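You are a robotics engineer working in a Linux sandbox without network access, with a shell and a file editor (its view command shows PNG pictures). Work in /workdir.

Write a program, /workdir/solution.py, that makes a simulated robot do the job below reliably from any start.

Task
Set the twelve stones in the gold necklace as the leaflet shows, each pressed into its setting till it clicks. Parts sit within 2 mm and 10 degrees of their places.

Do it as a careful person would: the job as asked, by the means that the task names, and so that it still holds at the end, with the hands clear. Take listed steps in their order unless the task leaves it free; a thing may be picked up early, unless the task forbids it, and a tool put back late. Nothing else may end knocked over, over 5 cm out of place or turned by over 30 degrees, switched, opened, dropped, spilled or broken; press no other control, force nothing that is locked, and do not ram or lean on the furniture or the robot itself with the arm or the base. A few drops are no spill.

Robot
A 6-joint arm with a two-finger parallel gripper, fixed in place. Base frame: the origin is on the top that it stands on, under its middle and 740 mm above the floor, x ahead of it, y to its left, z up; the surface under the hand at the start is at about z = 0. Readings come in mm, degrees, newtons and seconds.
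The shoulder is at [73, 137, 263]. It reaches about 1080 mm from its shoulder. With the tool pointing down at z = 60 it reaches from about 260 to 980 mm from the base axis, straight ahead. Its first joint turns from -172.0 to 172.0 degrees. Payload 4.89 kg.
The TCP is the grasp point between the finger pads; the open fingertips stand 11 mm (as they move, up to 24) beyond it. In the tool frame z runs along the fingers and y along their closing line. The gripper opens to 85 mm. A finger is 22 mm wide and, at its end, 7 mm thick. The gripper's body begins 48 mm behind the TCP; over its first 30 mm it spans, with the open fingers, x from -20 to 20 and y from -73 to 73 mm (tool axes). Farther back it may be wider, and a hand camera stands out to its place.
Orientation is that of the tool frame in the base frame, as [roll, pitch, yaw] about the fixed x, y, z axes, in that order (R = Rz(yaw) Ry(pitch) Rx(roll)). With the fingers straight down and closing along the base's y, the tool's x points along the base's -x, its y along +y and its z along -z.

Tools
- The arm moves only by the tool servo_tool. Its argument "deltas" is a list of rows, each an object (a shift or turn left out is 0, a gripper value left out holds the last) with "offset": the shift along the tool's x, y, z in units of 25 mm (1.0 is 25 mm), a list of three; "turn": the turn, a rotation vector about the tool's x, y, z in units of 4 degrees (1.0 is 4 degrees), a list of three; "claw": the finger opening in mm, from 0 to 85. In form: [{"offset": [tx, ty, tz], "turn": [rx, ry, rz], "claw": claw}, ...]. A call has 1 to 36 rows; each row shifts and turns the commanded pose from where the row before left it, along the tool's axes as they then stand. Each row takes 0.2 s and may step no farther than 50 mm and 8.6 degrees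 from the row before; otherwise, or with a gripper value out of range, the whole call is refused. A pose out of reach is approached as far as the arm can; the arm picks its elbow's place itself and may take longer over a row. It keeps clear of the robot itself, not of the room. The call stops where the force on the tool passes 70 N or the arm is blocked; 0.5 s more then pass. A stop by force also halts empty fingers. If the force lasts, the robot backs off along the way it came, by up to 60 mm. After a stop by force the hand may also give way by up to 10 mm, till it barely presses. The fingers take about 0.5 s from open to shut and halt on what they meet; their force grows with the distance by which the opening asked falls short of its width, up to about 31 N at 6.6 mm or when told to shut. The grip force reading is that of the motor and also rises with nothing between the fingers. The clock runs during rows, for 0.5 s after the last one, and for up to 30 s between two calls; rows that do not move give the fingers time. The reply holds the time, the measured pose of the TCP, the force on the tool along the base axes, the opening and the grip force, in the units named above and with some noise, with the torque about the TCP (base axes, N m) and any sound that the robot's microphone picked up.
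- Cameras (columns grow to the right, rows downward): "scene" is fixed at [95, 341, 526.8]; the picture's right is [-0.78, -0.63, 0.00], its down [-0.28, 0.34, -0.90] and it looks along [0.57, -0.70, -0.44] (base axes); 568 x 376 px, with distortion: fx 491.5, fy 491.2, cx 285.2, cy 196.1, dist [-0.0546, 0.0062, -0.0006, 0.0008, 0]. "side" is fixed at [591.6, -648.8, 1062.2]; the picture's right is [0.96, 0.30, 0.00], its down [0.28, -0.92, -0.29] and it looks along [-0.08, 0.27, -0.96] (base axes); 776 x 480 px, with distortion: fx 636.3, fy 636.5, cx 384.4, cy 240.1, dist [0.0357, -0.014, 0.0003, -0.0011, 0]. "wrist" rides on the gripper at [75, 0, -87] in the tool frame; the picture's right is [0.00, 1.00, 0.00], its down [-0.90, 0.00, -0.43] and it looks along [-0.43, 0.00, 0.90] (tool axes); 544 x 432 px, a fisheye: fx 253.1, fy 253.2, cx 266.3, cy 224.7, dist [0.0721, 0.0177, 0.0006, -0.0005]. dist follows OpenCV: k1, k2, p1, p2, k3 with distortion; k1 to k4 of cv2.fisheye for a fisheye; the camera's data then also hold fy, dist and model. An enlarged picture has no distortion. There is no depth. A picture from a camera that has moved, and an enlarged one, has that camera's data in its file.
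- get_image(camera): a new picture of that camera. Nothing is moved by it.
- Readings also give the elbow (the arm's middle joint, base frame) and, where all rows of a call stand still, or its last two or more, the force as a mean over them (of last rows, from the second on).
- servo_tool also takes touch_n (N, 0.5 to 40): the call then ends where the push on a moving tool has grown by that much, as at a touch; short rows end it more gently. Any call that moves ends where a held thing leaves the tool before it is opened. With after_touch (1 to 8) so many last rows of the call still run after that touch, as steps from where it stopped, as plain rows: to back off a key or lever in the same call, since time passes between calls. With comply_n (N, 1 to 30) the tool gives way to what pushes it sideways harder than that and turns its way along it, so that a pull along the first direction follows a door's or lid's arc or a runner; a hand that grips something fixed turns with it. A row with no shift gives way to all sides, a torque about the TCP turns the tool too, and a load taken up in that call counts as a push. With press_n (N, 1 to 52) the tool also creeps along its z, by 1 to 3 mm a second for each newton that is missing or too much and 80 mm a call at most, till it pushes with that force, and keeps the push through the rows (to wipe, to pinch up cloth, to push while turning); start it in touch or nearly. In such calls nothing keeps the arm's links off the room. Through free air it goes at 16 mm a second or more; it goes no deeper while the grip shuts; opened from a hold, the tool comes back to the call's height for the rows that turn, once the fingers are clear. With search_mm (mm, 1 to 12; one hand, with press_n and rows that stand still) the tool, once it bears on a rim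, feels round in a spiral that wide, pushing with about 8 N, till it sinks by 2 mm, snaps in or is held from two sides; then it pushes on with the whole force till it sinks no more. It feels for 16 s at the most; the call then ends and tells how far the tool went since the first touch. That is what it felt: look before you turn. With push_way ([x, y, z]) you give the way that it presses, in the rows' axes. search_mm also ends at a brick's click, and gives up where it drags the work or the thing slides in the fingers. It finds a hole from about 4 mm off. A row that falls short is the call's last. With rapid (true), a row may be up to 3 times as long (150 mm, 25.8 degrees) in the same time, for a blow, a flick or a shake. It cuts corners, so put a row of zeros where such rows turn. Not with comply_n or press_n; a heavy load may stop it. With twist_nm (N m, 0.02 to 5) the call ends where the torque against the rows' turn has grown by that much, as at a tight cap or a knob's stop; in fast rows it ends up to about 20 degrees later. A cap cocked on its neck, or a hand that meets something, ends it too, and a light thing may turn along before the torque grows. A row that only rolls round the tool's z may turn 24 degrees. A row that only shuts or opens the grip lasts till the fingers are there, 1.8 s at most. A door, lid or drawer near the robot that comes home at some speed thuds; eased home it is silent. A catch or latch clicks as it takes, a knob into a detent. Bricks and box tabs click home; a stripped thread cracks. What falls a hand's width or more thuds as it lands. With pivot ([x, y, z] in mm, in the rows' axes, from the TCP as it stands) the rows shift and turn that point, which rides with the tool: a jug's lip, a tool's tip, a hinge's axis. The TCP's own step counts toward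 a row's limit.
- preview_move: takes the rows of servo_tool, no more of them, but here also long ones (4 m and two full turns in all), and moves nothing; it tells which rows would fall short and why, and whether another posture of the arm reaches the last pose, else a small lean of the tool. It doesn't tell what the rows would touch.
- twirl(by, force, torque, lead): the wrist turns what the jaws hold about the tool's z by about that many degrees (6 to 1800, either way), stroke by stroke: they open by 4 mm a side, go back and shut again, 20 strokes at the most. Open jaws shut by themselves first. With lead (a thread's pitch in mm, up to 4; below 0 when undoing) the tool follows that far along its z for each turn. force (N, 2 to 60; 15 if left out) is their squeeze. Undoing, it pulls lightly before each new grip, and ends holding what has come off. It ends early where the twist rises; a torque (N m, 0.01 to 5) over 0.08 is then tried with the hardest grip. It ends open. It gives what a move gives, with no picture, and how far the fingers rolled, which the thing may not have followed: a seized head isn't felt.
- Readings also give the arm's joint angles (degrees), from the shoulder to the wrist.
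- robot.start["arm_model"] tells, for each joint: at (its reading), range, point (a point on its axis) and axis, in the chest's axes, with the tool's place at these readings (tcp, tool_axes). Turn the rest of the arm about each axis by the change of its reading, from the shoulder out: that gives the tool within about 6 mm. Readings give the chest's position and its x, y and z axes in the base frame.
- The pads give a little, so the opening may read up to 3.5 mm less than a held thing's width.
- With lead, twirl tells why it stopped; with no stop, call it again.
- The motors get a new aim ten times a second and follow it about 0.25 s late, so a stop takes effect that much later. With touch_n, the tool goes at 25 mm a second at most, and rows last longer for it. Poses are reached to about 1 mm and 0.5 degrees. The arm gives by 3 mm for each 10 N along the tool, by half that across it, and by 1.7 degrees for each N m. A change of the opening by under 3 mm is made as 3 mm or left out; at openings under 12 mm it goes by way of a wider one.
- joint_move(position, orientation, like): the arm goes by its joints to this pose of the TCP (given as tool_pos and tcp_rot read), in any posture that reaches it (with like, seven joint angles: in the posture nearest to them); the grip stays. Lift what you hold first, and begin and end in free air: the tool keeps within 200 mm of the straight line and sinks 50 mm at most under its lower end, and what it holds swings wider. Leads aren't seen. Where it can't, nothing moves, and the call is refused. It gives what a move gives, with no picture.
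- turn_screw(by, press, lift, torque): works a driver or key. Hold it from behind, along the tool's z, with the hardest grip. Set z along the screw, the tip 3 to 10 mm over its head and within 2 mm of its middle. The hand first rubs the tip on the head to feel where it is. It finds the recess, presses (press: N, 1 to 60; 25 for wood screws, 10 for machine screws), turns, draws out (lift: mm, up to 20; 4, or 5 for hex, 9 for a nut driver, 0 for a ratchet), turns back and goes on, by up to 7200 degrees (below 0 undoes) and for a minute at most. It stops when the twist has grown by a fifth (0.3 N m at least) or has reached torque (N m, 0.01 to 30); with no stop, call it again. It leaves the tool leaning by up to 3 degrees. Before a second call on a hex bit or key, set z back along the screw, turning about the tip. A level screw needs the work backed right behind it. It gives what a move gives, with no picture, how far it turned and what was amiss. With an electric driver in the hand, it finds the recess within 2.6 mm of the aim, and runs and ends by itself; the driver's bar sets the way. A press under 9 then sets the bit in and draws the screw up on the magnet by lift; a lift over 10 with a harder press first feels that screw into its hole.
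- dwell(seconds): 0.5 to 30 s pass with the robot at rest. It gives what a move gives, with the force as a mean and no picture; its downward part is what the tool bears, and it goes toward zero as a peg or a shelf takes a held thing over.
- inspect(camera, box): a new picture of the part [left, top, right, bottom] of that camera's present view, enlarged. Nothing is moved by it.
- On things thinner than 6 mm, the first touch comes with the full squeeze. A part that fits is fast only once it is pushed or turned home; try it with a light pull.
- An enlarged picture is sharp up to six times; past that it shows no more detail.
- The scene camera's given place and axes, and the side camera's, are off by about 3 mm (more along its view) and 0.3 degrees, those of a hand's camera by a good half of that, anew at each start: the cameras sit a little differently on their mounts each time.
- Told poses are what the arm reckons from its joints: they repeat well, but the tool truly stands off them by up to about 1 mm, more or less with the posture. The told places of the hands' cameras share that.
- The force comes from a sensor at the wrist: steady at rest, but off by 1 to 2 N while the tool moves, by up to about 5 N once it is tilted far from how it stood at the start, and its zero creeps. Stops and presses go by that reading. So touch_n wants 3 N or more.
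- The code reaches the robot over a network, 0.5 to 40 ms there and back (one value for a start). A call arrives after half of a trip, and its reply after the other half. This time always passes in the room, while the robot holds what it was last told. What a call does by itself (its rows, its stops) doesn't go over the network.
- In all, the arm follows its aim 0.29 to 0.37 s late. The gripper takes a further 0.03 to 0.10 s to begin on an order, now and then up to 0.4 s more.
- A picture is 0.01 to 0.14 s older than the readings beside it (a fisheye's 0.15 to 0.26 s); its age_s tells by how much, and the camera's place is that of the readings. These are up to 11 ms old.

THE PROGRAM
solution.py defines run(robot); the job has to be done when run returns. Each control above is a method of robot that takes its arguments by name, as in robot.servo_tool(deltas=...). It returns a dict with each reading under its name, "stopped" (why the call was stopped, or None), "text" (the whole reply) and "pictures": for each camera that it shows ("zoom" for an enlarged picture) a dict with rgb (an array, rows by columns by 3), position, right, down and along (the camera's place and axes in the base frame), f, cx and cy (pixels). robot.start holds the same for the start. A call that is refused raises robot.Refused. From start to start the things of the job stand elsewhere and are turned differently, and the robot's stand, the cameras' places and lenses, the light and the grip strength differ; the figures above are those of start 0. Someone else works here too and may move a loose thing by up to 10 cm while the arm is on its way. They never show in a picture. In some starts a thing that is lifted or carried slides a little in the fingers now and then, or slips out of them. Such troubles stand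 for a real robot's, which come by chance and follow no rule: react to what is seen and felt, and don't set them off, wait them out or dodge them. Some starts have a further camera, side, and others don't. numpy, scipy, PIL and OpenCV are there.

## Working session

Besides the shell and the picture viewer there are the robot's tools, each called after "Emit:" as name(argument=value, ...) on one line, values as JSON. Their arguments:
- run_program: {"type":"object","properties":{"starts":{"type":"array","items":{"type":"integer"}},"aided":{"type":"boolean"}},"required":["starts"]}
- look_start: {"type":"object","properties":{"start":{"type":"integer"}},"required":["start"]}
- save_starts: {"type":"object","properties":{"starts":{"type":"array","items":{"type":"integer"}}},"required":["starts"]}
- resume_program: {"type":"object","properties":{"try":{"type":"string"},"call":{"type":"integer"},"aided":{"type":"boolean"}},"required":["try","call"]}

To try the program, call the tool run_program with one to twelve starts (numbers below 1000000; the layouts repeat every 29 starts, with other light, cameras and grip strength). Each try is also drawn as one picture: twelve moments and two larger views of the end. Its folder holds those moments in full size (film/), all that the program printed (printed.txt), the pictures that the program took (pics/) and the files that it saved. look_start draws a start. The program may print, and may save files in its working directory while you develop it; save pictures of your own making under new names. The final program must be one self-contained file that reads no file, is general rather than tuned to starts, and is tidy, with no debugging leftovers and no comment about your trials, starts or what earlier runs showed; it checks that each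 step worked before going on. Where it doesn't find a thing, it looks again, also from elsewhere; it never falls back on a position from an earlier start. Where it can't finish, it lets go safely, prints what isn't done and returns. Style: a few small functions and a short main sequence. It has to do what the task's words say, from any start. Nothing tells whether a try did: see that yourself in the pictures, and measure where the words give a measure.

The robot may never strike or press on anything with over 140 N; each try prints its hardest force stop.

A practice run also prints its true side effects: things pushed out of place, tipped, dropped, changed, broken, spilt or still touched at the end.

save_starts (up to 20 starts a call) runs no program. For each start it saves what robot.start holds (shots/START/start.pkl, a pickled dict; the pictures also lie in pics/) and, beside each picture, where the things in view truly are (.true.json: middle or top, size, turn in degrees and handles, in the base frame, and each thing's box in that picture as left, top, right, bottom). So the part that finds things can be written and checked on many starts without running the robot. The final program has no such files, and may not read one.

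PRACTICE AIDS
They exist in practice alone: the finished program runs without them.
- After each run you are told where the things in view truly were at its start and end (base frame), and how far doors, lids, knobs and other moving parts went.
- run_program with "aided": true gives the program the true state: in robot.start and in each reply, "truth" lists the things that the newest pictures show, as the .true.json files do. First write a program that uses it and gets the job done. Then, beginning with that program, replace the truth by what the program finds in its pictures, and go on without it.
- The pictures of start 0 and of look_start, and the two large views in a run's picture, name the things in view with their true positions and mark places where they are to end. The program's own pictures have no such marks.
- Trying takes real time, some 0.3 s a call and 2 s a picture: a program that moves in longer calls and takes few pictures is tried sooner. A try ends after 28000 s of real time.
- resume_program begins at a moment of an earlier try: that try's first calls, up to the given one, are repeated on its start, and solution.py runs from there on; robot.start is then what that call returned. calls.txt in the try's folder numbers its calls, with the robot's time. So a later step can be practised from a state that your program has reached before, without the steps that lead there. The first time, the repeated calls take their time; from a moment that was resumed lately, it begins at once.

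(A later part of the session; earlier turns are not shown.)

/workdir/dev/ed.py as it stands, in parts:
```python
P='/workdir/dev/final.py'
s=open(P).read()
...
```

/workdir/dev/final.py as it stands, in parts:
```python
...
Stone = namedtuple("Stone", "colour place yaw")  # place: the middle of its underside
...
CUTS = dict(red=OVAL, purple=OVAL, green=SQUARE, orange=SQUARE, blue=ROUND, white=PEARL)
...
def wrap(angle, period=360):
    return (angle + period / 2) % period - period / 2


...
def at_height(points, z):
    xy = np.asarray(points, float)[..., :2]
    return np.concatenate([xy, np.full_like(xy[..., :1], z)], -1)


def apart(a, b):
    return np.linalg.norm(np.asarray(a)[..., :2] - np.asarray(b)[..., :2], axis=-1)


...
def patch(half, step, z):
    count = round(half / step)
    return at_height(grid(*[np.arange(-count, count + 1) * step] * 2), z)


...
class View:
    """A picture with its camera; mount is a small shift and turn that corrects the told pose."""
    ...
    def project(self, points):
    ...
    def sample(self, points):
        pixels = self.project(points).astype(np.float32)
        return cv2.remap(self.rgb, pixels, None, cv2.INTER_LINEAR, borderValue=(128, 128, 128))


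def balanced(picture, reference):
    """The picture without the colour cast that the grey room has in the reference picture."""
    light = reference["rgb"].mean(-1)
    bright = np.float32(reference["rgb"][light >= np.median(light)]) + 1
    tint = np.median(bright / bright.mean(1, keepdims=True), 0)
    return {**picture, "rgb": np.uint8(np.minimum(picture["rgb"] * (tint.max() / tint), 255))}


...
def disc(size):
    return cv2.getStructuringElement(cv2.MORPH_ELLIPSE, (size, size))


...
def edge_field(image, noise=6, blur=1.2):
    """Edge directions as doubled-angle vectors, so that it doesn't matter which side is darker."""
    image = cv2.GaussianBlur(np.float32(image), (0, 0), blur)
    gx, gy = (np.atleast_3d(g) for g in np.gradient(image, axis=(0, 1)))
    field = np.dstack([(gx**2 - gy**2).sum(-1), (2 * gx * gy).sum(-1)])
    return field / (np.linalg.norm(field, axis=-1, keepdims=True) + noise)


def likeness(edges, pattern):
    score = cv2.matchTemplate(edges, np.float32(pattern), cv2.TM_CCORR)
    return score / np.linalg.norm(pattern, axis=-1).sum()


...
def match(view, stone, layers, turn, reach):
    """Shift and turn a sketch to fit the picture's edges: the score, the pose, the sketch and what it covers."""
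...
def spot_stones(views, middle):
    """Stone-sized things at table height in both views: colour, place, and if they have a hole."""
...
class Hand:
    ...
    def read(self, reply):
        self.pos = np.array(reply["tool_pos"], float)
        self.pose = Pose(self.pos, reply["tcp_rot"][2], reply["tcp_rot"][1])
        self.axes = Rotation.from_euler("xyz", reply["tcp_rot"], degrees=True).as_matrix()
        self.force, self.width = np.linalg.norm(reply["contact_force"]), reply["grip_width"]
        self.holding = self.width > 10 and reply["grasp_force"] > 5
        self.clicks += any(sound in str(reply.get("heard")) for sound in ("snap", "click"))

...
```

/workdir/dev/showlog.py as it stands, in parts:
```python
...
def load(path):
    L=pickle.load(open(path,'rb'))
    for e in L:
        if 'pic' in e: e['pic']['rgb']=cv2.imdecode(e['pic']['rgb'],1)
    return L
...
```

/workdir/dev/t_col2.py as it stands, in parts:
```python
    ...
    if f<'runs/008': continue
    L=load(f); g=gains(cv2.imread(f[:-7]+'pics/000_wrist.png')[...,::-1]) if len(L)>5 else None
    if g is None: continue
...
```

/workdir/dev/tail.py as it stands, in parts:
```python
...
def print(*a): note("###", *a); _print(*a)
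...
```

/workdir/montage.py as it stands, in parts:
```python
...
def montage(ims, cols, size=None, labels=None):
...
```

```bash
cd /workdir && sed -n '52,90p' runs/014_start64/dev.txt | cut -c1-190; grep -n 'SET_STONE 0' -B32 runs/014_start64/dev.txt | cut -c1-190; for s in 58 59 60 61 62 64 66 67 68 69; do grep -m1 FIND_STONES runs/014_start$s/dev.txt | python3 -c "
import sys
l=sys.stdin.read(); L=eval(l[12:l.index(' cpu')]); print($s,len(L),[x for x in L if (x[1]<-380 or x[2]>200 or x[1]>380) and not x[4]], 'doubt', sum(x[4]>0 for x in L), [x for x in L if x[4] and x[1]>-380])"; done
```

```text
PLAN_GRASP ('red', array([-281.4,   35.1,    0. ]), 'turn', 47, 'lean', 0, True, 'room', 31.7) cpu 0.0
   pick_up<fetch<set_stone t 63.6 [ 461.5 -102.    28.3] -88 0 F [0.8, -0.8, 0.9] w 25.6 0.0   
   grip<pick_up<fetch t 64.9 [ 461.5 -102.    28.4] -88 0 F [0.9, -0.1, 0.6] w 14.8 33.3   
   lift<pick_up<fetch t 66.9 [ 461.8 -102.1   36.3] -88 0 F [0.6, -0.2, -0.4] w 14.8 34.3   
   lift<pick_up<fetch t 68.2 [ 461.7 -102.    68. ] -88 0 F [0.2, -0.5, 0.5] w 14.8 33.9   
   travel<line_up<set_stone t 70.9 [ 617.2 -343.8   67.9] -135 0 F [0.7, -0.7, 0.3] w 14.8 34.1   
   travel<line_up<set_stone t 72.2 [ 618.9 -342.8   67.8] -135 0 F [0.7, -0.8, 0.6] w 14.8 34.0   
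   pic 21 line_up 
FIT line_up red [-0.2  0. ] 0 0.52 True True
FIND_FLOORS (1, {0: array([-0.2,  0. ])}) cpu 0.0
LINE_UP (0, 'held', array([-0.1, -0. , 28.4]), 'goal', array([ 611.6, -349.8,   46.4])) cpu 0.1
   insert<set_stone t 73.6 [ 612.2 -349.7   56. ] -135 0 F [0.6, 0.2, 0.1] w 14.8 33.2   
   insert<set_stone t 75.8 [ 611.9 -349.9   47.5] -135 0 F [0.9, -0.6, 1.0] w 14.8 33.6 stopped in row 8: the force on the tool changed by as much a  
   insert<set_stone t 82.7 [ 611.8 -349.3   47.3] -133 0 F [-0.2, 0.3, 1.8] w 14.8 33.6 stopped in row 4: it sank and bears again, or is held from t  
   grip<insert<set_stone t 83.9 [ 611.8 -349.2   47. ] -133 0 F [0.0, -0.3, -0.1] w 22.8 0.1   
   insert<set_stone t 85.2 [ 611.6 -349.    68. ] -133 1 F [0.7, 0.0, 0.6] w 22.8 0.0   
   pic 22 set_stone 
FIT set_stone red [0.8 0.8] -6 0.7 True True
   grip<press_home<set_stone t 86.7 [ 611.7 -349.    67.9] -133 1 F [0.7, -0.1, 0.5] w 0.0 27.8   
   press_home<set_stone t 88.0 [ 611.4 -350.4   63.1] -133 1 F [0.0, -0.9, 0.1] w 0.0 27.3   
   press_home<set_stone t 90.1 [ 611.7 -350.7   55.5] -133 0 F [0.4, 0.0, 1.0] w 0.0 27.1 stopped in row 8: the force on the tool changed by as much a  
   advance<press_home<set_stone t 91.2 [ 611.8 -350.6   55.3] -133 0 F [-1.0, 0.8, 6.7] w 0.0 24.2   
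   advance<press_home<set_stone t 92.2 [ 611.7 -350.5   55.2] -133 0 F [-1.7, 0.3, 10.9] w 0.0 24.2   
   advance<press_home<set_stone t 93.3 [ 611.8 -350.8   55.1] -133 0 F [-3.5, 2.7, 16.1] w 0.0 24.3   
   advance<press_home<set_stone t 94.4 [ 611.7 -350.9   55.1] -133 0 F [-4.7, 2.7, 22.4] w 0.0 23.4   
   advance<press_home<set_stone t 95.5 [ 611.7 -350.9   55. ] -133 0 F [-5.6, 3.8, 27.3] w 0.0 24.1   
   advance<press_home<set_stone t 96.6 [ 611.8 -351.    55. ] -133 0 F [-10.0, 4.2, 34.6] w 0.0 24.1   
   advance<press_home<set_stone t 97.7 [ 611.8 -351.    55. ] -133 0 F [-8.9, 6.5, 39.0] w 0.0 24.5   
   advance<press_home<set_stone t 98.8 [ 611.6 -350.8   55. ] -133 0 F [-10.8, 7.7, 45.8] w 0.0 24.3   
   advance<press_home<set_stone t 99.9 [ 611.6 -350.8   55. ] -133 0 F [-14.4, 8.0, 51.0] w 0.0 24.0   
   advance<press_home<set_stone t 100.9 [ 611.6 -350.9   55. ] -133 0 F [-13.1, 9.7, 55.3] w 0.0 23.6   
   advance<press_home<set_stone t 102.0 [ 611.7 -350.9   54.9] -133 0 F [-17.3, 10.2, 62.9] w 0.0 23.9   
   advance<press_home<set_stone t 103.1 [ 611.3 -349.9   59.6] -133 0 F [1.4, -0.2, 0.1] w 0.0 26.9   
   press_home<set_stone t 104.4 [ 611.1 -349.8   68.2] -133 0 F [0.7, 0.0, -0.5] w 0.0 27.3   
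### With 0 stones set: the red stone did not click into its setting
   withdraw t 105.7 [ 611.1 -349.8   68.1] -133 0 F [0.9, 0.1, -0.3] w 0.0 27.7   
   withdraw t 108.2 [ 611.1 -350.3  311.1] -133 0 F [0.1, -1.1, 0.2] w 0.0 27.4   
   grip<withdraw t 109.9 [ 611.2 -350.3  311. ] -133 0 F [-0.1, -0.8, 0.2] w 85.2 0.0   
   measure_slate<look_over t 111.3 [ 644.7 -316.8  309.8] -135 0 F [0.3, 0.0, 0.1] w 85.2 0.1   
118-   pic 34 look_down 
119-   look_down<find_stones<look_over t 144.2 [ 234.6 -245.8  309.1] 107 0 F [0.3, 0.1, 0.4] w 85.2 0.0   
120-   pic 35 look_down 
121-   look_down<find_stones<look_over t 145.8 [ 301.5 -223.9  310.5] 106 0 F [0.2, -0.3, -0.1] w 85.2 0.0   
122-   pic 36 look_down 
123-   look_down<find_stones<look_over t 148.6 [480.9 -43.7 310.1] 161 0 F [1.0, -0.8, -0.3] w 85.2 0.1   
124-   pic 37 look_down 
125-   look_down<find_stones<look_over t 150.2 [503.8  21.7 310.1] 161 0 F [1.2, -0.7, 0.2] w 85.2 0.1   
126-   pic 38 look_down 
127-FIND_STONES [('purple', -277, 104, 0, 0), ('purple', -2, -173, 0, 0), ('orange', -51, -143, 0, 0), ('red', 0, -34, 18, 0), ('blue', 293, 38, 0, 0), ('blue', 189, -85, 0, 0), ('blue', -40
128-PLAN_GRASP ('red', array([ -0. , -33.8,  18. ]), 'turn', -7, 'lean', 0, True, 'room', 5.3) cpu 0.0
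129-   grip<approach<pick_up t 155.1 [503.8  21.8 310. ] 161 0 F [1.3, -0.4, 0.2] w 25.2 0.1   
130-   travel<approach<pick_up t 156.4 [476.2  -1.7 309.9] 161 0 F [0.5, 0.5, 0.8] w 25.2 0.0   
131-   travel<approach<pick_up t 159.9 [ 611.6 -350.4   68.7] -142 0 F [0.8, -0.3, 0.5] w 25.2 0.1   
132-   pic 39 pick_up 
133-FIT pick_up red [1.8 1. ] 2 0.69 True True
134-PLAN_GRASP ('red', array([  0.5, -31.8,  18. ]), 'turn', -5, 'lean', 0, True, 'room', 5.3) cpu 0.0
135-   travel<approach<pick_up t 161.8 [ 613.9 -348.1   67.5] -140 0 F [0.7, -0.6, -0.1] w 25.2 0.0   
136-   pick_up<fetch<set_stone t 163.9 [ 613.2 -348.8   46.4] -140 0 F [0.8, -0.7, 0.1] w 25.2 0.1   
137-   grip<pick_up<fetch t 165.1 [ 613.2 -348.7   46.5] -140 0 F [0.8, -0.4, 0.1] w 14.8 34.1   
138-   lift<pick_up<fetch t 167.2 [ 613.2 -348.5   54.4] -140 0 F [0.7, 0.1, -0.1] w 14.8 33.6   
139-   lift<pick_up<fetch t 168.5 [ 612.7 -348.5   68.6] -140 0 F [1.1, -0.5, -0.4] w 14.8 33.8   
140-   travel<line_up<set_stone t 169.8 [ 619.2 -342.1   67.3] -135 0 F [0.4, 0.1, 0.4] w 14.8 34.0   
141-   pic 40 line_up 
142-FIT line_up red [ 0.  -0.2] 0 0.66 True True
143-FIND_FLOORS (1, {0: array([0.6, 0. ])}) cpu 0.0
144-LINE_UP (0, 'held', array([-0. ,  0.1, 28.5]), 'goal', array([ 612.2, -349.4,   46.5])) cpu 0.1
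145-   insert<set_stone t 171.2 [ 612.4 -349.8   56.2] -135 0 F [0.6, -0.3, 0.5] w 14.8 33.8   
146-   insert<set_stone t 173.7 [ 612.6 -349.2   46.4] -135 0 F [1.3, 0.4, 1.0] w 14.8 34.4 stopped in row 10: the force on the tool changed by as much   
147-   insert<set_stone t 181.2 [ 612.3 -348.5   45.2] -135 0 F [1.6, -1.0, 1.8] w 14.8 33.5 stopped in row 4: it sank and bears again, or is held from t snap 
148-   grip<insert<set_stone t 182.4 [ 612.3 -348.5   45.2] -135 0 F [1.3, -0.5, 0.3] w 22.4 0.1   
149-   insert<set_stone t 183.7 [ 612.6 -348.7   68.3] -135 0 F [0.8, -0.7, 0.0] w 22.4 0.1   
150:SET_STONE 0 cpu 0.7
58 16 [('blue', -405, 20, 0, 0)] doubt 3 []
59 18 [('blue', -406, 20, 0, 0), ('green', 54, 230, 0, 0), ('blue', -459, -35, 0, 0)] doubt 3 []
60 17 [('blue', -406, 19, 0, 0), ('green', 6, 232, 0, 0)] doubt 3 []
61 17 [('blue', -406, 21, 0, 0), ('green', -1, 237, 0, 0)] doubt 3 []
62 18 [('blue', -406, 20, 0, 0), ('green', 0, 269, 0, 0)] doubt 4 []
64 16 [('blue', -405, 20, 0, 0)] doubt 3 []
66 15 [('blue', -405, 21, 0, 0)] doubt 2 []
67 18 [] doubt 6 []
68 17 [('blue', -406, 20, 0, 0)] doubt 4 []
69 16 [('blue', -405, 20, 0, 0)] doubt 3 []
```

```bash
cd /workdir && cat > dev/t_held.py <<'EOF'
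import sys,glob,pickle,re; sys.path[:0]=['/workdir','/workdir/dev']
import final; from final import *; from showlog import load; from montage import montage
np.set_printoptions(suppress=True,precision=2,linewidth=200)
def kind_of(t): return next((k for k in CUTS if k in t["name"]), None)
E=[];H={}
for f in sorted(glob.glob('runs/014*/log.pkl')):
    L=load(f); ref={'rgb':cv2.imread(f[:-7]+'pics/000_wrist.png')[...,::-1]}; known={}
    for e in L:
        for t in e['truth'] or []:
            if 'bead' in t['name']: known[tuple(t['centre'])]=t
    for e in L:
        if e['tag']=='line_up':
            st=Stone(*e['fits'][0][1]); t=min(e['truth'],key=lambda t:np.linalg.norm(t['centre']-st.place))
            E.append((View(balanced(e['pic'],ref),e['mount']),st,t,e))
        if e['tag']=='look_down' and 'find_stones' in e['stack']:
            v=View(balanced(e['pic'],ref),e['mount'])
            for t in [t for t in e['truth'] if 'bead' not in t['name']]+list(known.values()):
                c=at_height(t['centre'],0); px=v.project(c)
                if not kind_of(t) or t['centre'][2]>12 or not((px>25)&(px<(520,470))).all(): continue
                S=[p for _,p,_ in spot_stones([v,v],c) if apart(p,c)<7] if 0 else None
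                top=v.sample(c+patch(22,1,8)); radius=apart(patch(15,1,0),(0,0)); ring=edge_field(50*radius,blur=1)*((radius>6.5)&(radius<12.5))[...,None]
                sc=likeness(edge_field(top,30,1),ring)
                if sc.max()<0.42: continue
                i,j=np.array(np.unravel_index(sc.argmax(),sc.shape))+15; l=top[i-6:i+7,j-6:j+7][disc(13)>0].max(-1); H.setdefault(t['name'],[]).append(l.min()/np.median(l))
for k,r in H.items(): print(k,len(r),np.percentile(r,[0,5,25,50,75,95,100]))
ef=final.edge_field
for name,fn in (('plain',ef),('sqrt',lambda im,noise=6,blur=1.2: ef(16*np.sqrt(np.float32(im)) if im.ndim==3 else im,noise,blur))):
    final.edge_field=fn; R={}
    for v,st,t,e in E:
        sc,s,_,_=match(v,st,CUTS[st.colour].layers,12,6)
        wrong=max(match(v,st._replace(place=st.place+e['axes']@(d,0,0)),CUTS[st.colour].layers,12,3)[0] for d in(-8,8))
        R.setdefault(st.colour,[]).append((sc,wrong,s.yaw-st.yaw,wrap(s.yaw-t['yaw']+90,CUTS[st.colour].period),apart(s.place,st.place)))
    for k,r in R.items():
        r=np.array(r); print(name,k,len(r),'score',np.percentile(r[:,0],[0,50]),'wrong',np.percentile(r[:,1],[50,100]),'skew',np.unique(r[:,2].round(),return_counts=True),'err',np.percentile(r[:,3],[0,50,100]),'shift',r[:,4].max().round(1))
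EOF
python3 dev/t_held.py
```

```text
round blue stone 103 [0.43 0.59 0.77 0.83 0.87 0.9  0.93]
oval red stone 45 [0.42 0.51 0.62 0.7  0.76 0.83 0.9 ]
white pearl button 336 [0.69 0.78 0.86 0.9  0.92 0.97 1.  ]
oval purple stone 167 [0.39 0.45 0.61 0.67 0.74 0.82 0.87]
square green stone 136 [0.2  0.48 0.75 0.81 0.85 0.88 0.92]
square orange stone 76 [0.55 0.69 0.78 0.82 0.86 0.91 0.94]
blue barrel bead 94 [0.09 0.18 0.25 0.29 0.33 0.37 0.4 ]
white pearl bead 145 [0.   0.07 0.18 0.23 0.28 0.32 0.37]
plain red 11 score [0.59 0.69] wrong [0.24 0.42] skew (array([-8.,  0.,  2.]), array([1, 9, 1])) err [-1.1 -0.2  1.2] shift 2.0
plain blue 20 score [0.57 0.67] wrong [0.18 0.29] skew (array([0.]), array([20])) err [-0.3  0.   0.4] shift 1.8
plain green 21 score [0.49 0.63] wrong [0.31 0.35] skew (array([-2.,  0.,  2.]), array([ 3, 15,  3])) err [-2.2  0.   2.3] shift 1.7
plain white 40 score [0.64 0.7 ] wrong [0.28 0.33] skew (array([0.]), array([40])) err [-0.4  0.   0.4] shift 1.8
plain orange 10 score [0.51 0.61] wrong [0.33 0.48] skew (array([0.]), array([10])) err [-0.8 -0.1  0.2] shift 3.4
plain purple 20 score [0.59 0.68] wrong [0.38 0.44] skew (array([-4.,  0.,  2.,  4.]), array([ 1, 13,  5,  1])) err [-1.8   0.35  1.9 ] shift 1.6
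sqrt red 11 score [0.68 0.73] wrong [0.29 0.46] skew (array([-8.,  0.,  2.]), array([1, 9, 1])) err [-1.1 -0.2  1.2] shift 2.0
sqrt blue 20 score [0.67 0.71] wrong [0.21 0.29] skew (array([0.]), array([20])) err [-0.3  0.   0.4] shift 1.8
sqrt green 21 score [0.61 0.67] wrong [0.33 0.4 ] skew (array([0., 2.]), array([18,  3])) err [-0.4  0.1  2.3] shift 1.7
sqrt white 40 score [0.67 0.72] wrong [0.29 0.34] skew (array([0.]), array([40])) err [-0.4  0.   0.4] shift 1.8
sqrt orange 10 score [0.54 0.65] wrong [0.36 0.47] skew (array([0.]), array([10])) err [-0.8 -0.1  0.2] shift 3.5
sqrt purple 20 score [0.66 0.71] wrong [0.38 0.47] skew (array([-4., -2.,  0.,  2.,  4.]), array([ 1,  1, 12,  5,  1])) err [-1.8  0.3  1.9] shift 1.6
```

```bash
cd /workdir && cat > dev/t_held2.py <<'EOF'
import sys,glob,pickle,re; sys.path[:0]=['/workdir','/workdir/dev']
import final; from final import *; from showlog import load; from montage import montage
ims=[];labs=[]
for f in sorted(glob.glob('runs/014*/log.pkl')):
    L=load(f); ref={'rgb':cv2.imread(f[:-7]+'pics/000_wrist.png')[...,::-1]}
    for e in L:
        if e['tag']=='line_up':
            st=Stone(*e['fits'][0][1])
            if st.colour!='orange': continue
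            t=min(e['truth'],key=lambda t:np.linalg.norm(t['centre']-st.place))
            v=View(balanced(e['pic'],ref),e['mount']); sc,s,dr,cr=match(v,st,CUTS[st.colour].layers,12,6)
            im=cv2.resize(cr,None,fx=2,fy=2)[...,::-1].copy(); im[cv2.Canny(cv2.resize(dr,None,fx=2,fy=2,interpolation=0),5,10)>0]=(255,255,0)
            ims.append(im); labs.append(f"{f[14:16]} {sc:.2f} fit {((s.place-st.place)@e['axes'])[:2].round(1)} true {((t['centre']-st.place)@e['axes'])[:2].round(1)}")
cv2.imwrite('tmp/m.png',montage(ims,5,(362,362),labs))
EOF
python3 dev/t_held2.py
```

```text
(no output)
```

View /workdir/tmp/m.png

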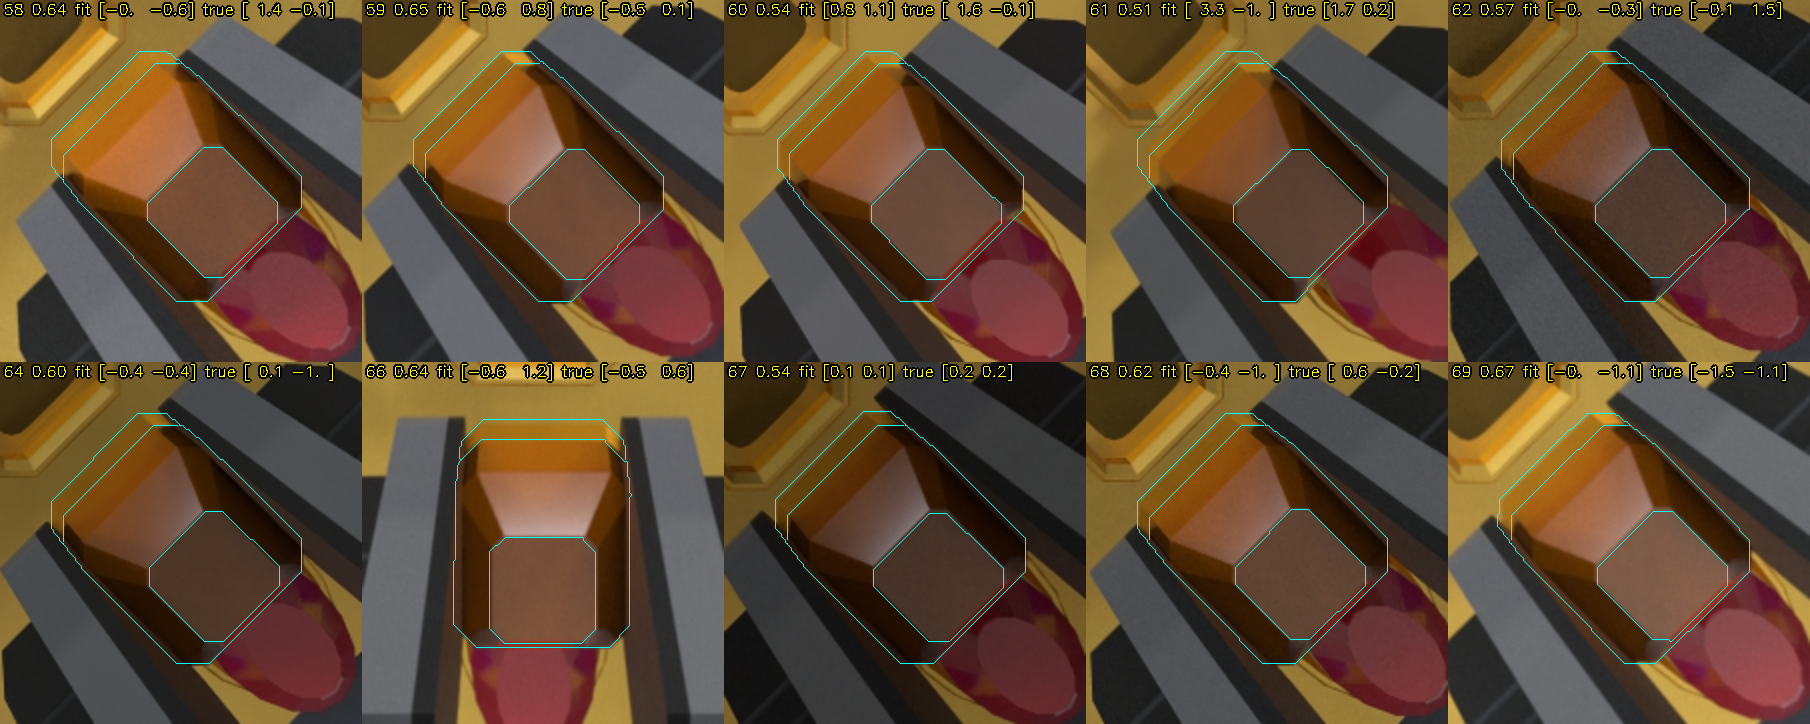

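```bash
cd /workdir && cat > dev/t_slide.py <<'EOF'
import sys,glob,pickle,re; sys.path[:0]=['/workdir','/workdir/dev']
from final import *
np.set_printoptions(suppress=True,precision=1,linewidth=200)
for f in sorted(glob.glob(f'runs/{sys.argv[1]}*/log.pkl')):
    L=pickle.load(open(f,'rb')); out=[]
    for e in L:
        if e['tag']=='line_up' and e['truth']:
            st=Stone(*e['fits'][0][1]); s=Stone(*e['fits'][0][2]); t=min(e['truth'],key=lambda t:np.linalg.norm(t['centre']-st.place))
            d=(t['centre']-st.place-(0,0,6.5))@e['axes']; fit=(s.place-st.place)@e['axes']
            if abs(d[2])>1.5 or t['tilt']>1 or np.hypot(*fit[:2])>2: out.append((st.colour,d,t['tilt'],fit[:2]))
    print(f,out)
EOF
python3 dev/t_slide.py 014; grep -n 'SET_STONE 7' -B24 runs/014_start61/dev.txt | cut -c1-170
```

```text
runs/014_start58/log.pkl []
runs/014_start59/log.pkl []
runs/014_start60/log.pkl [('orange', array([ 1.5, -0. ,  1.8]), 1, array([0.8, 1.1]))]
runs/014_start61/log.pkl [('orange', array([1.7, 0.2, 3. ]), 0, array([ 3.3, -1. ]))]
runs/014_start62/log.pkl []
runs/014_start64/log.pkl []
runs/014_start66/log.pkl []
runs/014_start67/log.pkl []
runs/014_start68/log.pkl []
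runs/014_start69/log.pkl [('blue', array([-0.9, -0.6,  1.5]), 0, array([ 1., -1.]))]
191-   grip<insert<set_stone t 244.2 [ 720.  -283.5   45.5] -135 -1 F [-0.6, 0.7, 0.3] w 25.6 0.1   
192-   insert<set_stone t 245.5 [ 719.6 -283.    68.1] -135 -1 F [-0.1, 0.4, 0.1] w 25.6 0.1   
193-SET_STONE 6 cpu 0.2
194-PLAN_GRASP ('orange', array([-242.4,  125.1,    0. ]), 'turn', -30, 'lean', 0, True, 'room', 46.2) cpu 0.0
195-   travel<approach<pick_up t 248.4 [536.4 -11.6  67.1] -165 0 F [-0.5, 0.1, 0.6] w 25.6 0.0   
196-   travel<approach<pick_up t 249.7 [554.1   4.5  68. ] -165 0 F [-0.6, 0.2, 0.2] w 25.6 0.1   
197-   pic 34 pick_up 
198-FIT pick_up orange [0.6 0.6] 1 0.76 True True
199-PLAN_GRASP ('orange', array([-242.4,  125.9,    0. ]), 'turn', -29, 'lean', 0, True, 'room', 45.5) cpu 0.0
200-   pick_up<fetch<set_stone t 253.0 [554.8   4.4  27.5] -164 0 F [-0.9, 0.6, -0.3] w 25.6 0.0   
201-   grip<pick_up<fetch t 254.3 [554.9   4.4  27.6] -164 0 F [-1.0, 0.5, 0.6] w 16.8 22.5   
202-   lift<pick_up<fetch t 256.4 [554.7   4.6  35.4] -164 0 F [-0.5, 0.3, -0.6] w 16.8 23.0   
203-   lift<pick_up<fetch t 257.7 [554.4   4.4  67.9] -164 0 F [-0.6, -0.3, -0.6] w 16.8 22.6   
204-   travel<line_up<set_stone t 259.0 [536.4 -11.2  67.7] -164 0 F [0.0, 0.3, 0.1] w 16.8 23.2   
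205-   travel<line_up<set_stone t 261.7 [ 593.5 -301.4   68.1] -135 0 F [-0.3, 0.3, 0.0] w 16.8 22.7   
206-   pic 35 line_up 
207-FIT line_up orange [-1.6 -3. ] 0 0.51 True True
208-FIND_FLOORS (1, {7: array([-0.2,  0.6])}) cpu 0.0
209-LINE_UP (7, 'held', array([-0.2,  0.5, 27.6]), 'goal', array([ 586.5, -304.7,   45.6])) cpu 0.1
210-   insert<set_stone t 263.1 [ 586.8 -303.9   54.8] -135 0 F [-0.2, 0.1, -0.1] w 16.8 22.8   
211-   insert<set_stone t 264.8 [ 586.3 -304.3   51. ] -135 0 F [0.4, 0.5, 0.3] w 16.8 22.1 stopped in row 6: the force on the tool changed by as much a  
212-   insert<set_stone t 269.6 [ 584.9 -306.2   47.9] -135 0 F [0.4, -0.2, 1.3] w 16.8 23.3 stopped in row 4: it sank and bears again, or is held from t snap 
213-   grip<insert<set_stone t 270.9 [ 584.9 -306.1   47.9] -135 0 F [-0.3, -0.1, -0.2] w 25.2 0.2   
214-   insert<set_stone t 272.2 [ 584.8 -306.1   67.5] -135 0 F [-0.9, 0.1, -0.7] w 25.2 0.1   
215:SET_STONE 7 cpu 0.4
```

```bash
cd /workdir && cat -n dev/final.py | sed -n 1,360p
```

```text
     1	"""Set the twelve stones in the bib necklace, in the places and the order that its leaflet shows.
     2	
     3	Lengths are in mm, angles in degrees and forces in newtons.
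     4	"""
     5	from collections import namedtuple
     6	from contextlib import suppress
     7	
     8	import cv2
     9	import numpy as np
    10	from scipy.optimize import least_squares
    11	from scipy.spatial.transform import Rotation
    12	
    13	Pose = namedtuple("Pose", "pos yaw lean")
    14	Stone = namedtuple("Stone", "colour place yaw")  # place: the middle of its underside
    15	Cut = namedtuple("Cut", "outline width period layers")
    16	
    17	# The leaflet's three steps: each stone's colour, and its setting's place from the slate's middle.
    18	PLAN = [("red", 0, -33.9), ("blue", -37.5, -24.6), ("blue", 37.5, -24.6),
    19	        ("green", -66.3, 1.3), ("green", 66.3, 1.3), ("white", -79.5, 37.7), ("white", 79.5, 37.7),
    20	        ("orange", 0, -73.9), ("purple", -40, -67), ("purple", 40, -67),
    21	        ("white", -75.5, -47.2), ("white", 75.5, -47.2)]
    22	STEPS = range(len(PLAN))
    23	SETTINGS = np.array([place for _, *place in PLAN])
    24	SLATE_HALF, SLATE_Z, FLOOR_Z, STONE_HEIGHT = np.array([115, 107.5]), 15.5, 18, 13
    25	PARKING = (0, 35, SLATE_Z)  # the bare slate inside the chain
    26	STATIONS = [(0, 40), (280, 120), (280, -190), (0, -230), (-280, -190), (-280, 120)]
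    27	LEAFLET_PANELS = [(-191, -79, 16, 107), (-61, 61, 23, 123), (79, 191, 14, 117)]  # its bottom row
    28	
    29	# A shape is a stack of outlines: scale, height, and the shade that it is sketched in from there up.
    30	BAND, BODY, TOP = 20, 40, 50
    31	GEM = [(1, 0, BAND), (1, 3.5, BODY), (1, 8.5, BODY), (0.57, 12.5, TOP)]
    32	DOME = [(1, 0, BAND), (1, 3.5, BODY), (1, 8.5, BODY), (0.83, 11.3, BODY)]
    33	FLOOR = [(0.8, 0, BODY)]
    34	CIRCLE = np.array([(np.cos(a), np.sin(a)) for a in np.arange(16) * np.pi / 8])
    35	CORNERS = np.array([(8.5, 6.4), (6.4, 8.5), (-6.4, 8.5), (-8.5, 6.4)])
    36	OVAL = Cut(CIRCLE * (11.5, 7.5), 15, 180, GEM)
    37	SQUARE = Cut(np.vstack([CORNERS, -CORNERS]), 17, 90, GEM)
    38	ROUND, PEARL = Cut(CIRCLE * 9, 18, 1, GEM), Cut(CIRCLE * 9, 18, 1, DOME)
    39	CUTS = dict(red=OVAL, purple=OVAL, green=SQUARE, orange=SQUARE, blue=ROUND, white=PEARL)
    40	HUES = dict(red=(355, 15), orange=(25, 13), green=(145, 25), blue=(222, 17), purple=(272, 20))
    41	
    42	TIP = 24.3  # how far the shut fingertips stand beyond the TCP
    43	GRIP_Z, CARRY_Z, HIGH_Z = 27.8, 68, 310
    44	STILL = {"offset": [0, 0, 0]}
    45	ATTEMPTS = 15
    46	
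    47	
    48	class Trouble(Exception):
    49	    """A step did not work; the bench has to be looked over again."""
    50	
    51	
    52	# Geometry
    53	
    54	def wrap(angle, period=360):
    55	    return (angle + period / 2) % period - period / 2
    56	
    57	
    58	def spin(yaw):
    59	    c, s = np.cos(np.radians(yaw)), np.sin(np.radians(yaw))
    60	    return np.array([[c, -s, 0], [s, c, 0], [0, 0, 1]])
    61	
    62	
    63	def tool_axes(yaw, lean):
    64	    return Rotation.from_euler("xyz", (180, lean, yaw), degrees=True).as_matrix()
    65	
    66	
    67	def at_height(points, z):
    68	    xy = np.asarray(points, float)[..., :2]
    69	    return np.concatenate([xy, np.full_like(xy[..., :1], z)], -1)
    70	
    71	
    72	def apart(a, b):
    73	    return np.linalg.norm(np.asarray(a)[..., :2] - np.asarray(b)[..., :2], axis=-1)
    74	
    75	
    76	def grid(*axes):
    77	    return np.stack(np.meshgrid(*axes, indexing="ij"), -1)
    78	
    79	
    80	def patch(half, step, z):
    81	    count = round(half / step)
    82	    return at_height(grid(*[np.arange(-count, count + 1) * step] * 2), z)
    83	
    84	
    85	class Frame:
    86	    """A place and a heading on the table."""
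    87	
    88	    def __init__(self, x, y, yaw):
    89	        self.origin, self.yaw, self.axes = np.array([x, y, 0.0]), yaw, spin(yaw)
    90	
    91	    def to_base(self, points):
    92	        return np.asarray(points, float) @ self.axes.T + self.origin
    93	
    94	    def from_base(self, points):
    95	        return (points - self.origin) @ self.axes
    96	
    97	
    98	def seated(slate, index):
    99	    """The stone of that step as it is to sit."""
   100	    return Stone(PLAN[index][0], slate.to_base((*SETTINGS[index], FLOOR_Z)), slate.yaw - 90)
   101	
   102	
   103	class Bench:
   104	    """What has been seen and done so far."""
   105	
   106	    def __init__(self):
   107	        self.slate = self.leaflet = None
   108	        self.loose, self.doubtful = [], []  # stones; places of likely beads and of earlier picks
   109	        self.empty, self.clicked = set(), set()
   110	        self.taken_from = None
   111	
   112	    def doubts(self, stone):
   113	        return sum(apart(stone.place, place) < 10 for place in self.doubtful)
   114	
   115	
   116	# Pictures
   117	
   118	class View:
   119	    """A picture with its camera; mount is a small shift and turn that corrects the told pose."""
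   120	
   121	    def __init__(self, picture, mount=np.zeros(6)):
   122	        self.picture, self.rgb = picture, picture["rgb"]
   123	        told = np.array([picture["right"], picture["down"], picture["along"]], float).T
   124	        self.eye = picture["position"] + told @ mount[:3]
   125	        self.axes = told @ Rotation.from_rotvec(mount[3:], degrees=True).as_matrix()
   126	        self.f, self.centre = picture["f"], np.array([picture["cx"], picture["cy"]])
   127	
   128	    def project(self, points):
   129	        local = (points - self.eye) @ self.axes
   130	        flat = local[..., :2] / np.maximum(local[..., 2:], 1e-3)
   131	        if "dist" in self.picture:
   132	            r = np.linalg.norm(flat, axis=-1, keepdims=True) + 1e-9
   133	            t = np.arctan(r) if self.picture["model"] == "fisheye" else r
   134	            k1, k2 = self.picture["dist"][:2]
   135	            flat = flat / r * np.where(t < 1.5, t * (1 + k1 * t**2 + k2 * t**4), 10)
   136	        return self.centre + self.f * flat
   137	
   138	    def along_sight(self, points, z):
   139	        return self.eye + (points - self.eye) * (z - self.eye[2]) / (points[..., 2:] - self.eye[2])
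   140	
   141	    def sample(self, points):
   142	        pixels = self.project(points).astype(np.float32)
   143	        return cv2.remap(self.rgb, pixels, None, cv2.INTER_LINEAR, borderValue=(128, 128, 128))
   144	
   145	
   146	def balanced(picture, reference):
   147	    """The picture without the colour cast that the grey room has in the reference picture."""
   148	    light = reference["rgb"].mean(-1)
   149	    bright = np.float32(reference["rgb"][light >= np.median(light)]) + 1
   150	    tint = np.median(bright / bright.mean(1, keepdims=True), 0)
   151	    return {**picture, "rgb": np.uint8(np.minimum(picture["rgb"] * (tint.max() / tint), 255))}
   152	
   153	
   154	def hsv(rgb):
   155	    return cv2.split(cv2.cvtColor(np.float32(rgb) / 255, cv2.COLOR_RGB2HSV))
   156	
   157	
   158	def disc(size):
   159	    return cv2.getStructuringElement(cv2.MORPH_ELLIPSE, (size, size))
   160	
   161	
   162	def golden(rgb, lowest_hue=22):
   163	    h, s, _ = hsv(rgb)
   164	    return (h > lowest_hue) & (h < 70) & (s > 0.3)
   165	
   166	
   167	def colour_of(pixels):
   168	    """The stone colour of these pixels. Glare whitens any stone, so a small coloured share decides."""
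   169	    h, s, _ = hsv(pixels[None])
   170	    shares = {colour: np.mean((np.abs(wrap(h - hue)) < span) & (s > 0.25)) for colour, (hue, span) in HUES.items()}
   171	    if max(shares.values()) > 0.12:
   172	        return max(shares, key=shares.get)
   173	    return "white" if np.mean(s < 0.2) > 0.6 else None
   174	
   175	
   176	def edge_field(image, noise=6, blur=1.2):
   177	    """Edge directions as doubled-angle vectors, so that it doesn't matter which side is darker."""
   178	    image = cv2.GaussianBlur(np.float32(image), (0, 0), blur)
   179	    gx, gy = (np.atleast_3d(g) for g in np.gradient(image, axis=(0, 1)))
   180	    field = np.dstack([(gx**2 - gy**2).sum(-1), (2 * gx * gy).sum(-1)])
   181	    return field / (np.linalg.norm(field, axis=-1, keepdims=True) + noise)
   182	
   183	
   184	def likeness(edges, pattern):
   185	    score = cv2.matchTemplate(edges, np.float32(pattern), cv2.TM_CCORR)
   186	    return score / np.linalg.norm(pattern, axis=-1).sum()
   187	
   188	
   189	def sketch(view, stone, layers, level):
   190	    """How the view would show the shape on a level plane through it, at 0.2 mm a pixel."""
   191	    rings = np.array([at_height(CUTS[stone.colour].outline * scale, z) for scale, z, _ in layers])
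   192	    flat = view.along_sight(stone.place + rings @ spin(stone.yaw).T, stone.place[2] + level) - stone.place
   193	    pixels = np.int32((flat[..., 1::-1] / 0.2 + 90) * 16)
   194	    image = np.zeros((181, 181), np.uint8)
   195	    for first, (_, _, shade) in enumerate(layers):
   196	        cv2.fillConvexPoly(image, cv2.convexHull(pixels[first:].reshape(-1, 2)), shade, cv2.LINE_8, 4)
   197	    return image
   198	
   199	
   200	def match(view, stone, layers, turn, reach):
   201	    """Shift and turn a sketch to fit the picture's edges: the score, the pose, the sketch and what it covers."""
   202	    level, limit = np.mean(layers, 0)[1], min(turn, CUTS[stone.colour].period // 2)
   203	    top = view.sample(stone.place + patch(18 + reach, 0.2, level))
   204	    edges, fits = edge_field(top), []
   205	    for yaw in stone.yaw + np.arange(-limit, limit + 1, 2):
   206	        drawn = sketch(view, stone._replace(yaw=yaw), layers, level)
   207	        score = likeness(edges, edge_field(drawn))
   208	        i, j = np.unravel_index(score.argmax(), score.shape)
   209	        moved = Stone(stone.colour, stone.place + (0.2 * i - reach, 0.2 * j - reach, 0), yaw)
   210	        fits.append((score[i, j], moved, drawn, top[i:i + 181, j:j + 181]))
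   211	    return max(fits, key=lambda fit: fit[0])
   212	
   213	
   214	def fit_stone(view, stone, turn=90, reach=6):
   215	    """The stone as the view shows it, if its shape and colour agree, and if it has a stone's gold band."""
   216	    score, stone, drawn, crop = match(view, stone, CUTS[stone.colour].layers, turn, reach)
   217	    agrees = score > 0.5 and colour_of(crop[cv2.erode(drawn, disc(9)) > BAND]) == stone.colour
   218	    return stone, agrees, golden(crop)[drawn == BAND].sum() >= 0.12 * (drawn == BAND).sum()
   219	
   220	
   221	def spot_slate(view):
   222	    """The rough pose of the gold bib on its dark slate, and a score for it."""
   223	    ground = patch(1100, 5, FLOOR_Z)
   224	    top = view.sample(ground)
   225	    gold = golden(top, 26)
   226	    dark = (top.max(-1) < 0.7 * np.median(view.rgb)) & ~gold
   227	    best = (0, None)
   228	    for yaw in range(0, 360, 6):
   229	        local = patch(160, 5, 0) @ spin(yaw)
   230	        gap = apart(local[:, :, None], SETTINGS).min(-1)
   231	        bib, rest = gap < 18, (gap > 30) & (np.abs(local[..., :2]) < SLATE_HALF - 3).all(-1)
   232	        score = (cv2.filter2D(np.float32(gold), -1, bib / bib.sum() - rest / rest.sum())
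   233	                 + 0.3 * cv2.filter2D(np.float32(dark), -1, rest / rest.sum()))
   234	        if score.max() > best[0]:
   235	            best = score.max(), Frame(*ground.reshape(-1, 3)[score.argmax(), :2], yaw)
   236	    return best
   237	
   238	
   239	def find_floors(view, slate, indices, reach):
   240	    """The middles of those of these settings that are seen to be empty, by index."""
   241	    fits = {index: match(view, seated(slate, index), FLOOR, 0, reach) for index in indices}
   242	    return {index: floor.place for index, (score, floor, drawn, crop) in fits.items()
   243	            if score > 0.7 and golden(crop, 31)[drawn > 0].mean() > 0.8}
   244	
   245	
   246	def find_seated(view, slate, indices):
   247	    """The places of those of these stones that are seen in their settings, by index."""
   248	    fits = {index: fit_stone(view, seated(slate, index), turn=8, reach=9) for index in indices}
   249	    return {index: stone.place for index, (stone, agrees, _) in fits.items() if agrees}
   250	
   251	
   252	def spot_stones(views, middle):
   253	    """Stone-sized things at table height in both views: colour, place, and if they have a hole."""
   254	    ground = middle + patch(255, 1, 8)
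   255	    radius = apart(patch(15, 1, 0), (0, 0))
   256	    ring = edge_field(50 * radius, blur=1) * ((radius > 6.5) & (radius < 12.5))[..., None]
   257	    tops = [view.sample(ground) for view in views]
   258	    first, second = (likeness(edge_field(top, 30, 1), ring) for top in tops)
   259	    peaks = (first == cv2.dilate(first, disc(25))) & (np.minimum(first, cv2.dilate(second, disc(11))) > 0.42)
   260	    for i, j in np.argwhere(peaks) + 15:
   261	        colour = colour_of(np.vstack([top[i - 8:i + 9, j - 8:j + 9][disc(17) > 0] for top in tops]))
   262	        light = tops[0][i - 6:i + 7, j - 6:j + 7][disc(13) > 0].max(-1)
   263	        if colour:
   264	            yield colour, ground[i, j], light.min() < 0.34 * np.median(light)
   265	
   266	
   267	# The arm
   268	
   269	def home_yaw(pos):
   270	    """The tool's yaw at which the last joint is in the middle of its range."""
   271	    x, y = pos[0] - 60, pos[1]
   272	    return 180 + np.degrees(np.arctan2(y, x) - np.arcsin(133 / max(np.hypot(x, y), 200)))
   273	
   274	
   275	def reachable(pose):
   276	    """Whether the wrist is within the arm's span and the hand camera clear of the wrist's link."""
   277	    x, _, z = tool_axes(pose.yaw, pose.lean).T
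   278	    wrist = pose.pos - 242.4 * z
   279	    out = -spin(home_yaw(wrist))[:, 0]
   280	    link = np.cross(z, np.cross([0, 0, 1], out))
   281	    link /= np.linalg.norm(link)
   282	    span = wrist - 99.7 * link - (60, 0, 263)
   283	    return 170 < np.hypot(span @ out, span[2]) < 808 and x @ link < 0.93
   284	
   285	
   286	class Hand:
   287	    """The gripper and its camera. Every move is reckoned from the latest measured pose."""
   288	
   289	    def __init__(self, robot):
   290	        self.robot, self.mount, self.clicks = robot, np.zeros(6), 0
   291	        self.read(robot.start)
   292	        self.lens = View(robot.start["pictures"]["wrist"])
   293	        self.lens.eye, self.lens.axes = (self.lens.eye - self.pos) @ self.axes, self.axes.T @ self.lens.axes
   294	
   295	    def read(self, reply):
   296	        self.pos = np.array(reply["tool_pos"], float)
   297	        self.pose = Pose(self.pos, reply["tcp_rot"][2], reply["tcp_rot"][1])
   298	        self.axes = Rotation.from_euler("xyz", reply["tcp_rot"], degrees=True).as_matrix()
   299	        self.force, self.width = np.linalg.norm(reply["contact_force"]), reply["grip_width"]
   300	        self.holding = self.width > 10 and reply["grasp_force"] > 5
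   301	        self.clicks += any(sound in str(reply.get("heard")) for sound in ("snap", "click"))
   302	
   303	    def gap(self, pose):
   304	        return np.linalg.norm([*(pose.pos - self.pos), wrap(pose.yaw - self.pose.yaw), pose.lean - self.pose.lean])
   305	
   306	    def send(self, rows, **limits):
   307	        """Run the rows; True if they ended by one of the limits asked for."""
   308	        reply = self.robot.servo_tool(deltas=rows, **limits)
   309	        self.read(reply)
   310	        stopped = reply["stopped"]
   311	        if stopped and (not limits or "left the tool" in stopped):
   312	            raise Trouble(stopped)
   313	        return bool(stopped)
   314	
   315	    def move(self, pos, yaw=None, lean=None, step=40, **limits):
   316	        """Go in a straight line, turning the way round that the last joint allows."""
   317	        goal = Pose(np.array(pos, float), self.pose.yaw if yaw is None else yaw, self.pose.lean if lean is None else lean)
   318	        start, end = (np.array([*p.pos, home_yaw(p.pos) + wrap(p.yaw - home_yaw(p.pos)), p.lean]) for p in (self.pose, goal))
   319	        count = 1 + int(max(np.linalg.norm((end - start)[:3]) / step, np.linalg.norm((end - start)[3:]) / 7.5))
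   320	        rows, axes = [], self.axes
   321	        for point in np.linspace(start, end, count + 1)[1:]:
   322	            after = tool_axes(*point[3:])
   323	            turn = Rotation.from_matrix(axes.T @ after).as_rotvec(degrees=True)
   324	            rows.append({"offset": ((end - start)[:3] / count @ axes / 25).tolist(), "turn": (turn / 4).tolist()})
   325	            axes = after
   326	        return any(self.send(rows[k:k + 34] + [STILL] * 2, **limits) for k in range(0, count, 34))
   327	
   328	    def advance(self, depth):
   329	        self.send([{"offset": [0, 0, depth / 25]}, STILL])
   330	
   331	    def grip(self, opening):
   332	        self.send([{"claw": float(opening)}] * 2)
   333	
   334	    def see(self, camera):
   335	        picture = self.robot.get_image(camera=camera)["pictures"][camera]
   336	        return View(balanced(picture, self.robot.start["pictures"][camera]))
   337	
   338	    def look(self, point, radius):
   339	        """An enlarged picture from the hand camera of what lies round the point."""
   340	        local = (point - self.pos) @ self.axes
   341	        half = min(self.lens.f * radius / np.linalg.norm(local - self.lens.eye), 150)
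   342	        middle = np.clip(self.lens.project(local), half, np.array(self.lens.rgb.shape[1::-1]) - half)
   343	        box = [int(edge) for edge in (*(middle - half), *(middle + half))]
   344	        picture = self.robot.inspect(camera="wrist", box=box)["pictures"]["zoom"]
   345	        return View(balanced(picture, self.lens.picture), self.mount)
   346	
   347	
   348	def hovering(pose):
   349	    return pose._replace(pos=at_height(pose.pos, CARRY_Z))
   350	
   351	
   352	def in_front(leaflet, pose):
   353	    """The nearest pose in the free room in front of the leaflet."""
   354	    across, behind, z = leaflet.from_base(pose.pos)
   355	    return pose._replace(pos=leaflet.to_base((across, min(behind, -80), z)))
   356	
   357	
   358	def travel(hand, bench, goal):
   359	    """Go to a pose, by way of the free room unless it is very near, and make sure of arriving."""
   360	    gates = [in_front(bench.leaflet, pose) for pose in (hand.pose, goal)] if hand.gap(goal) > 12 else []
```

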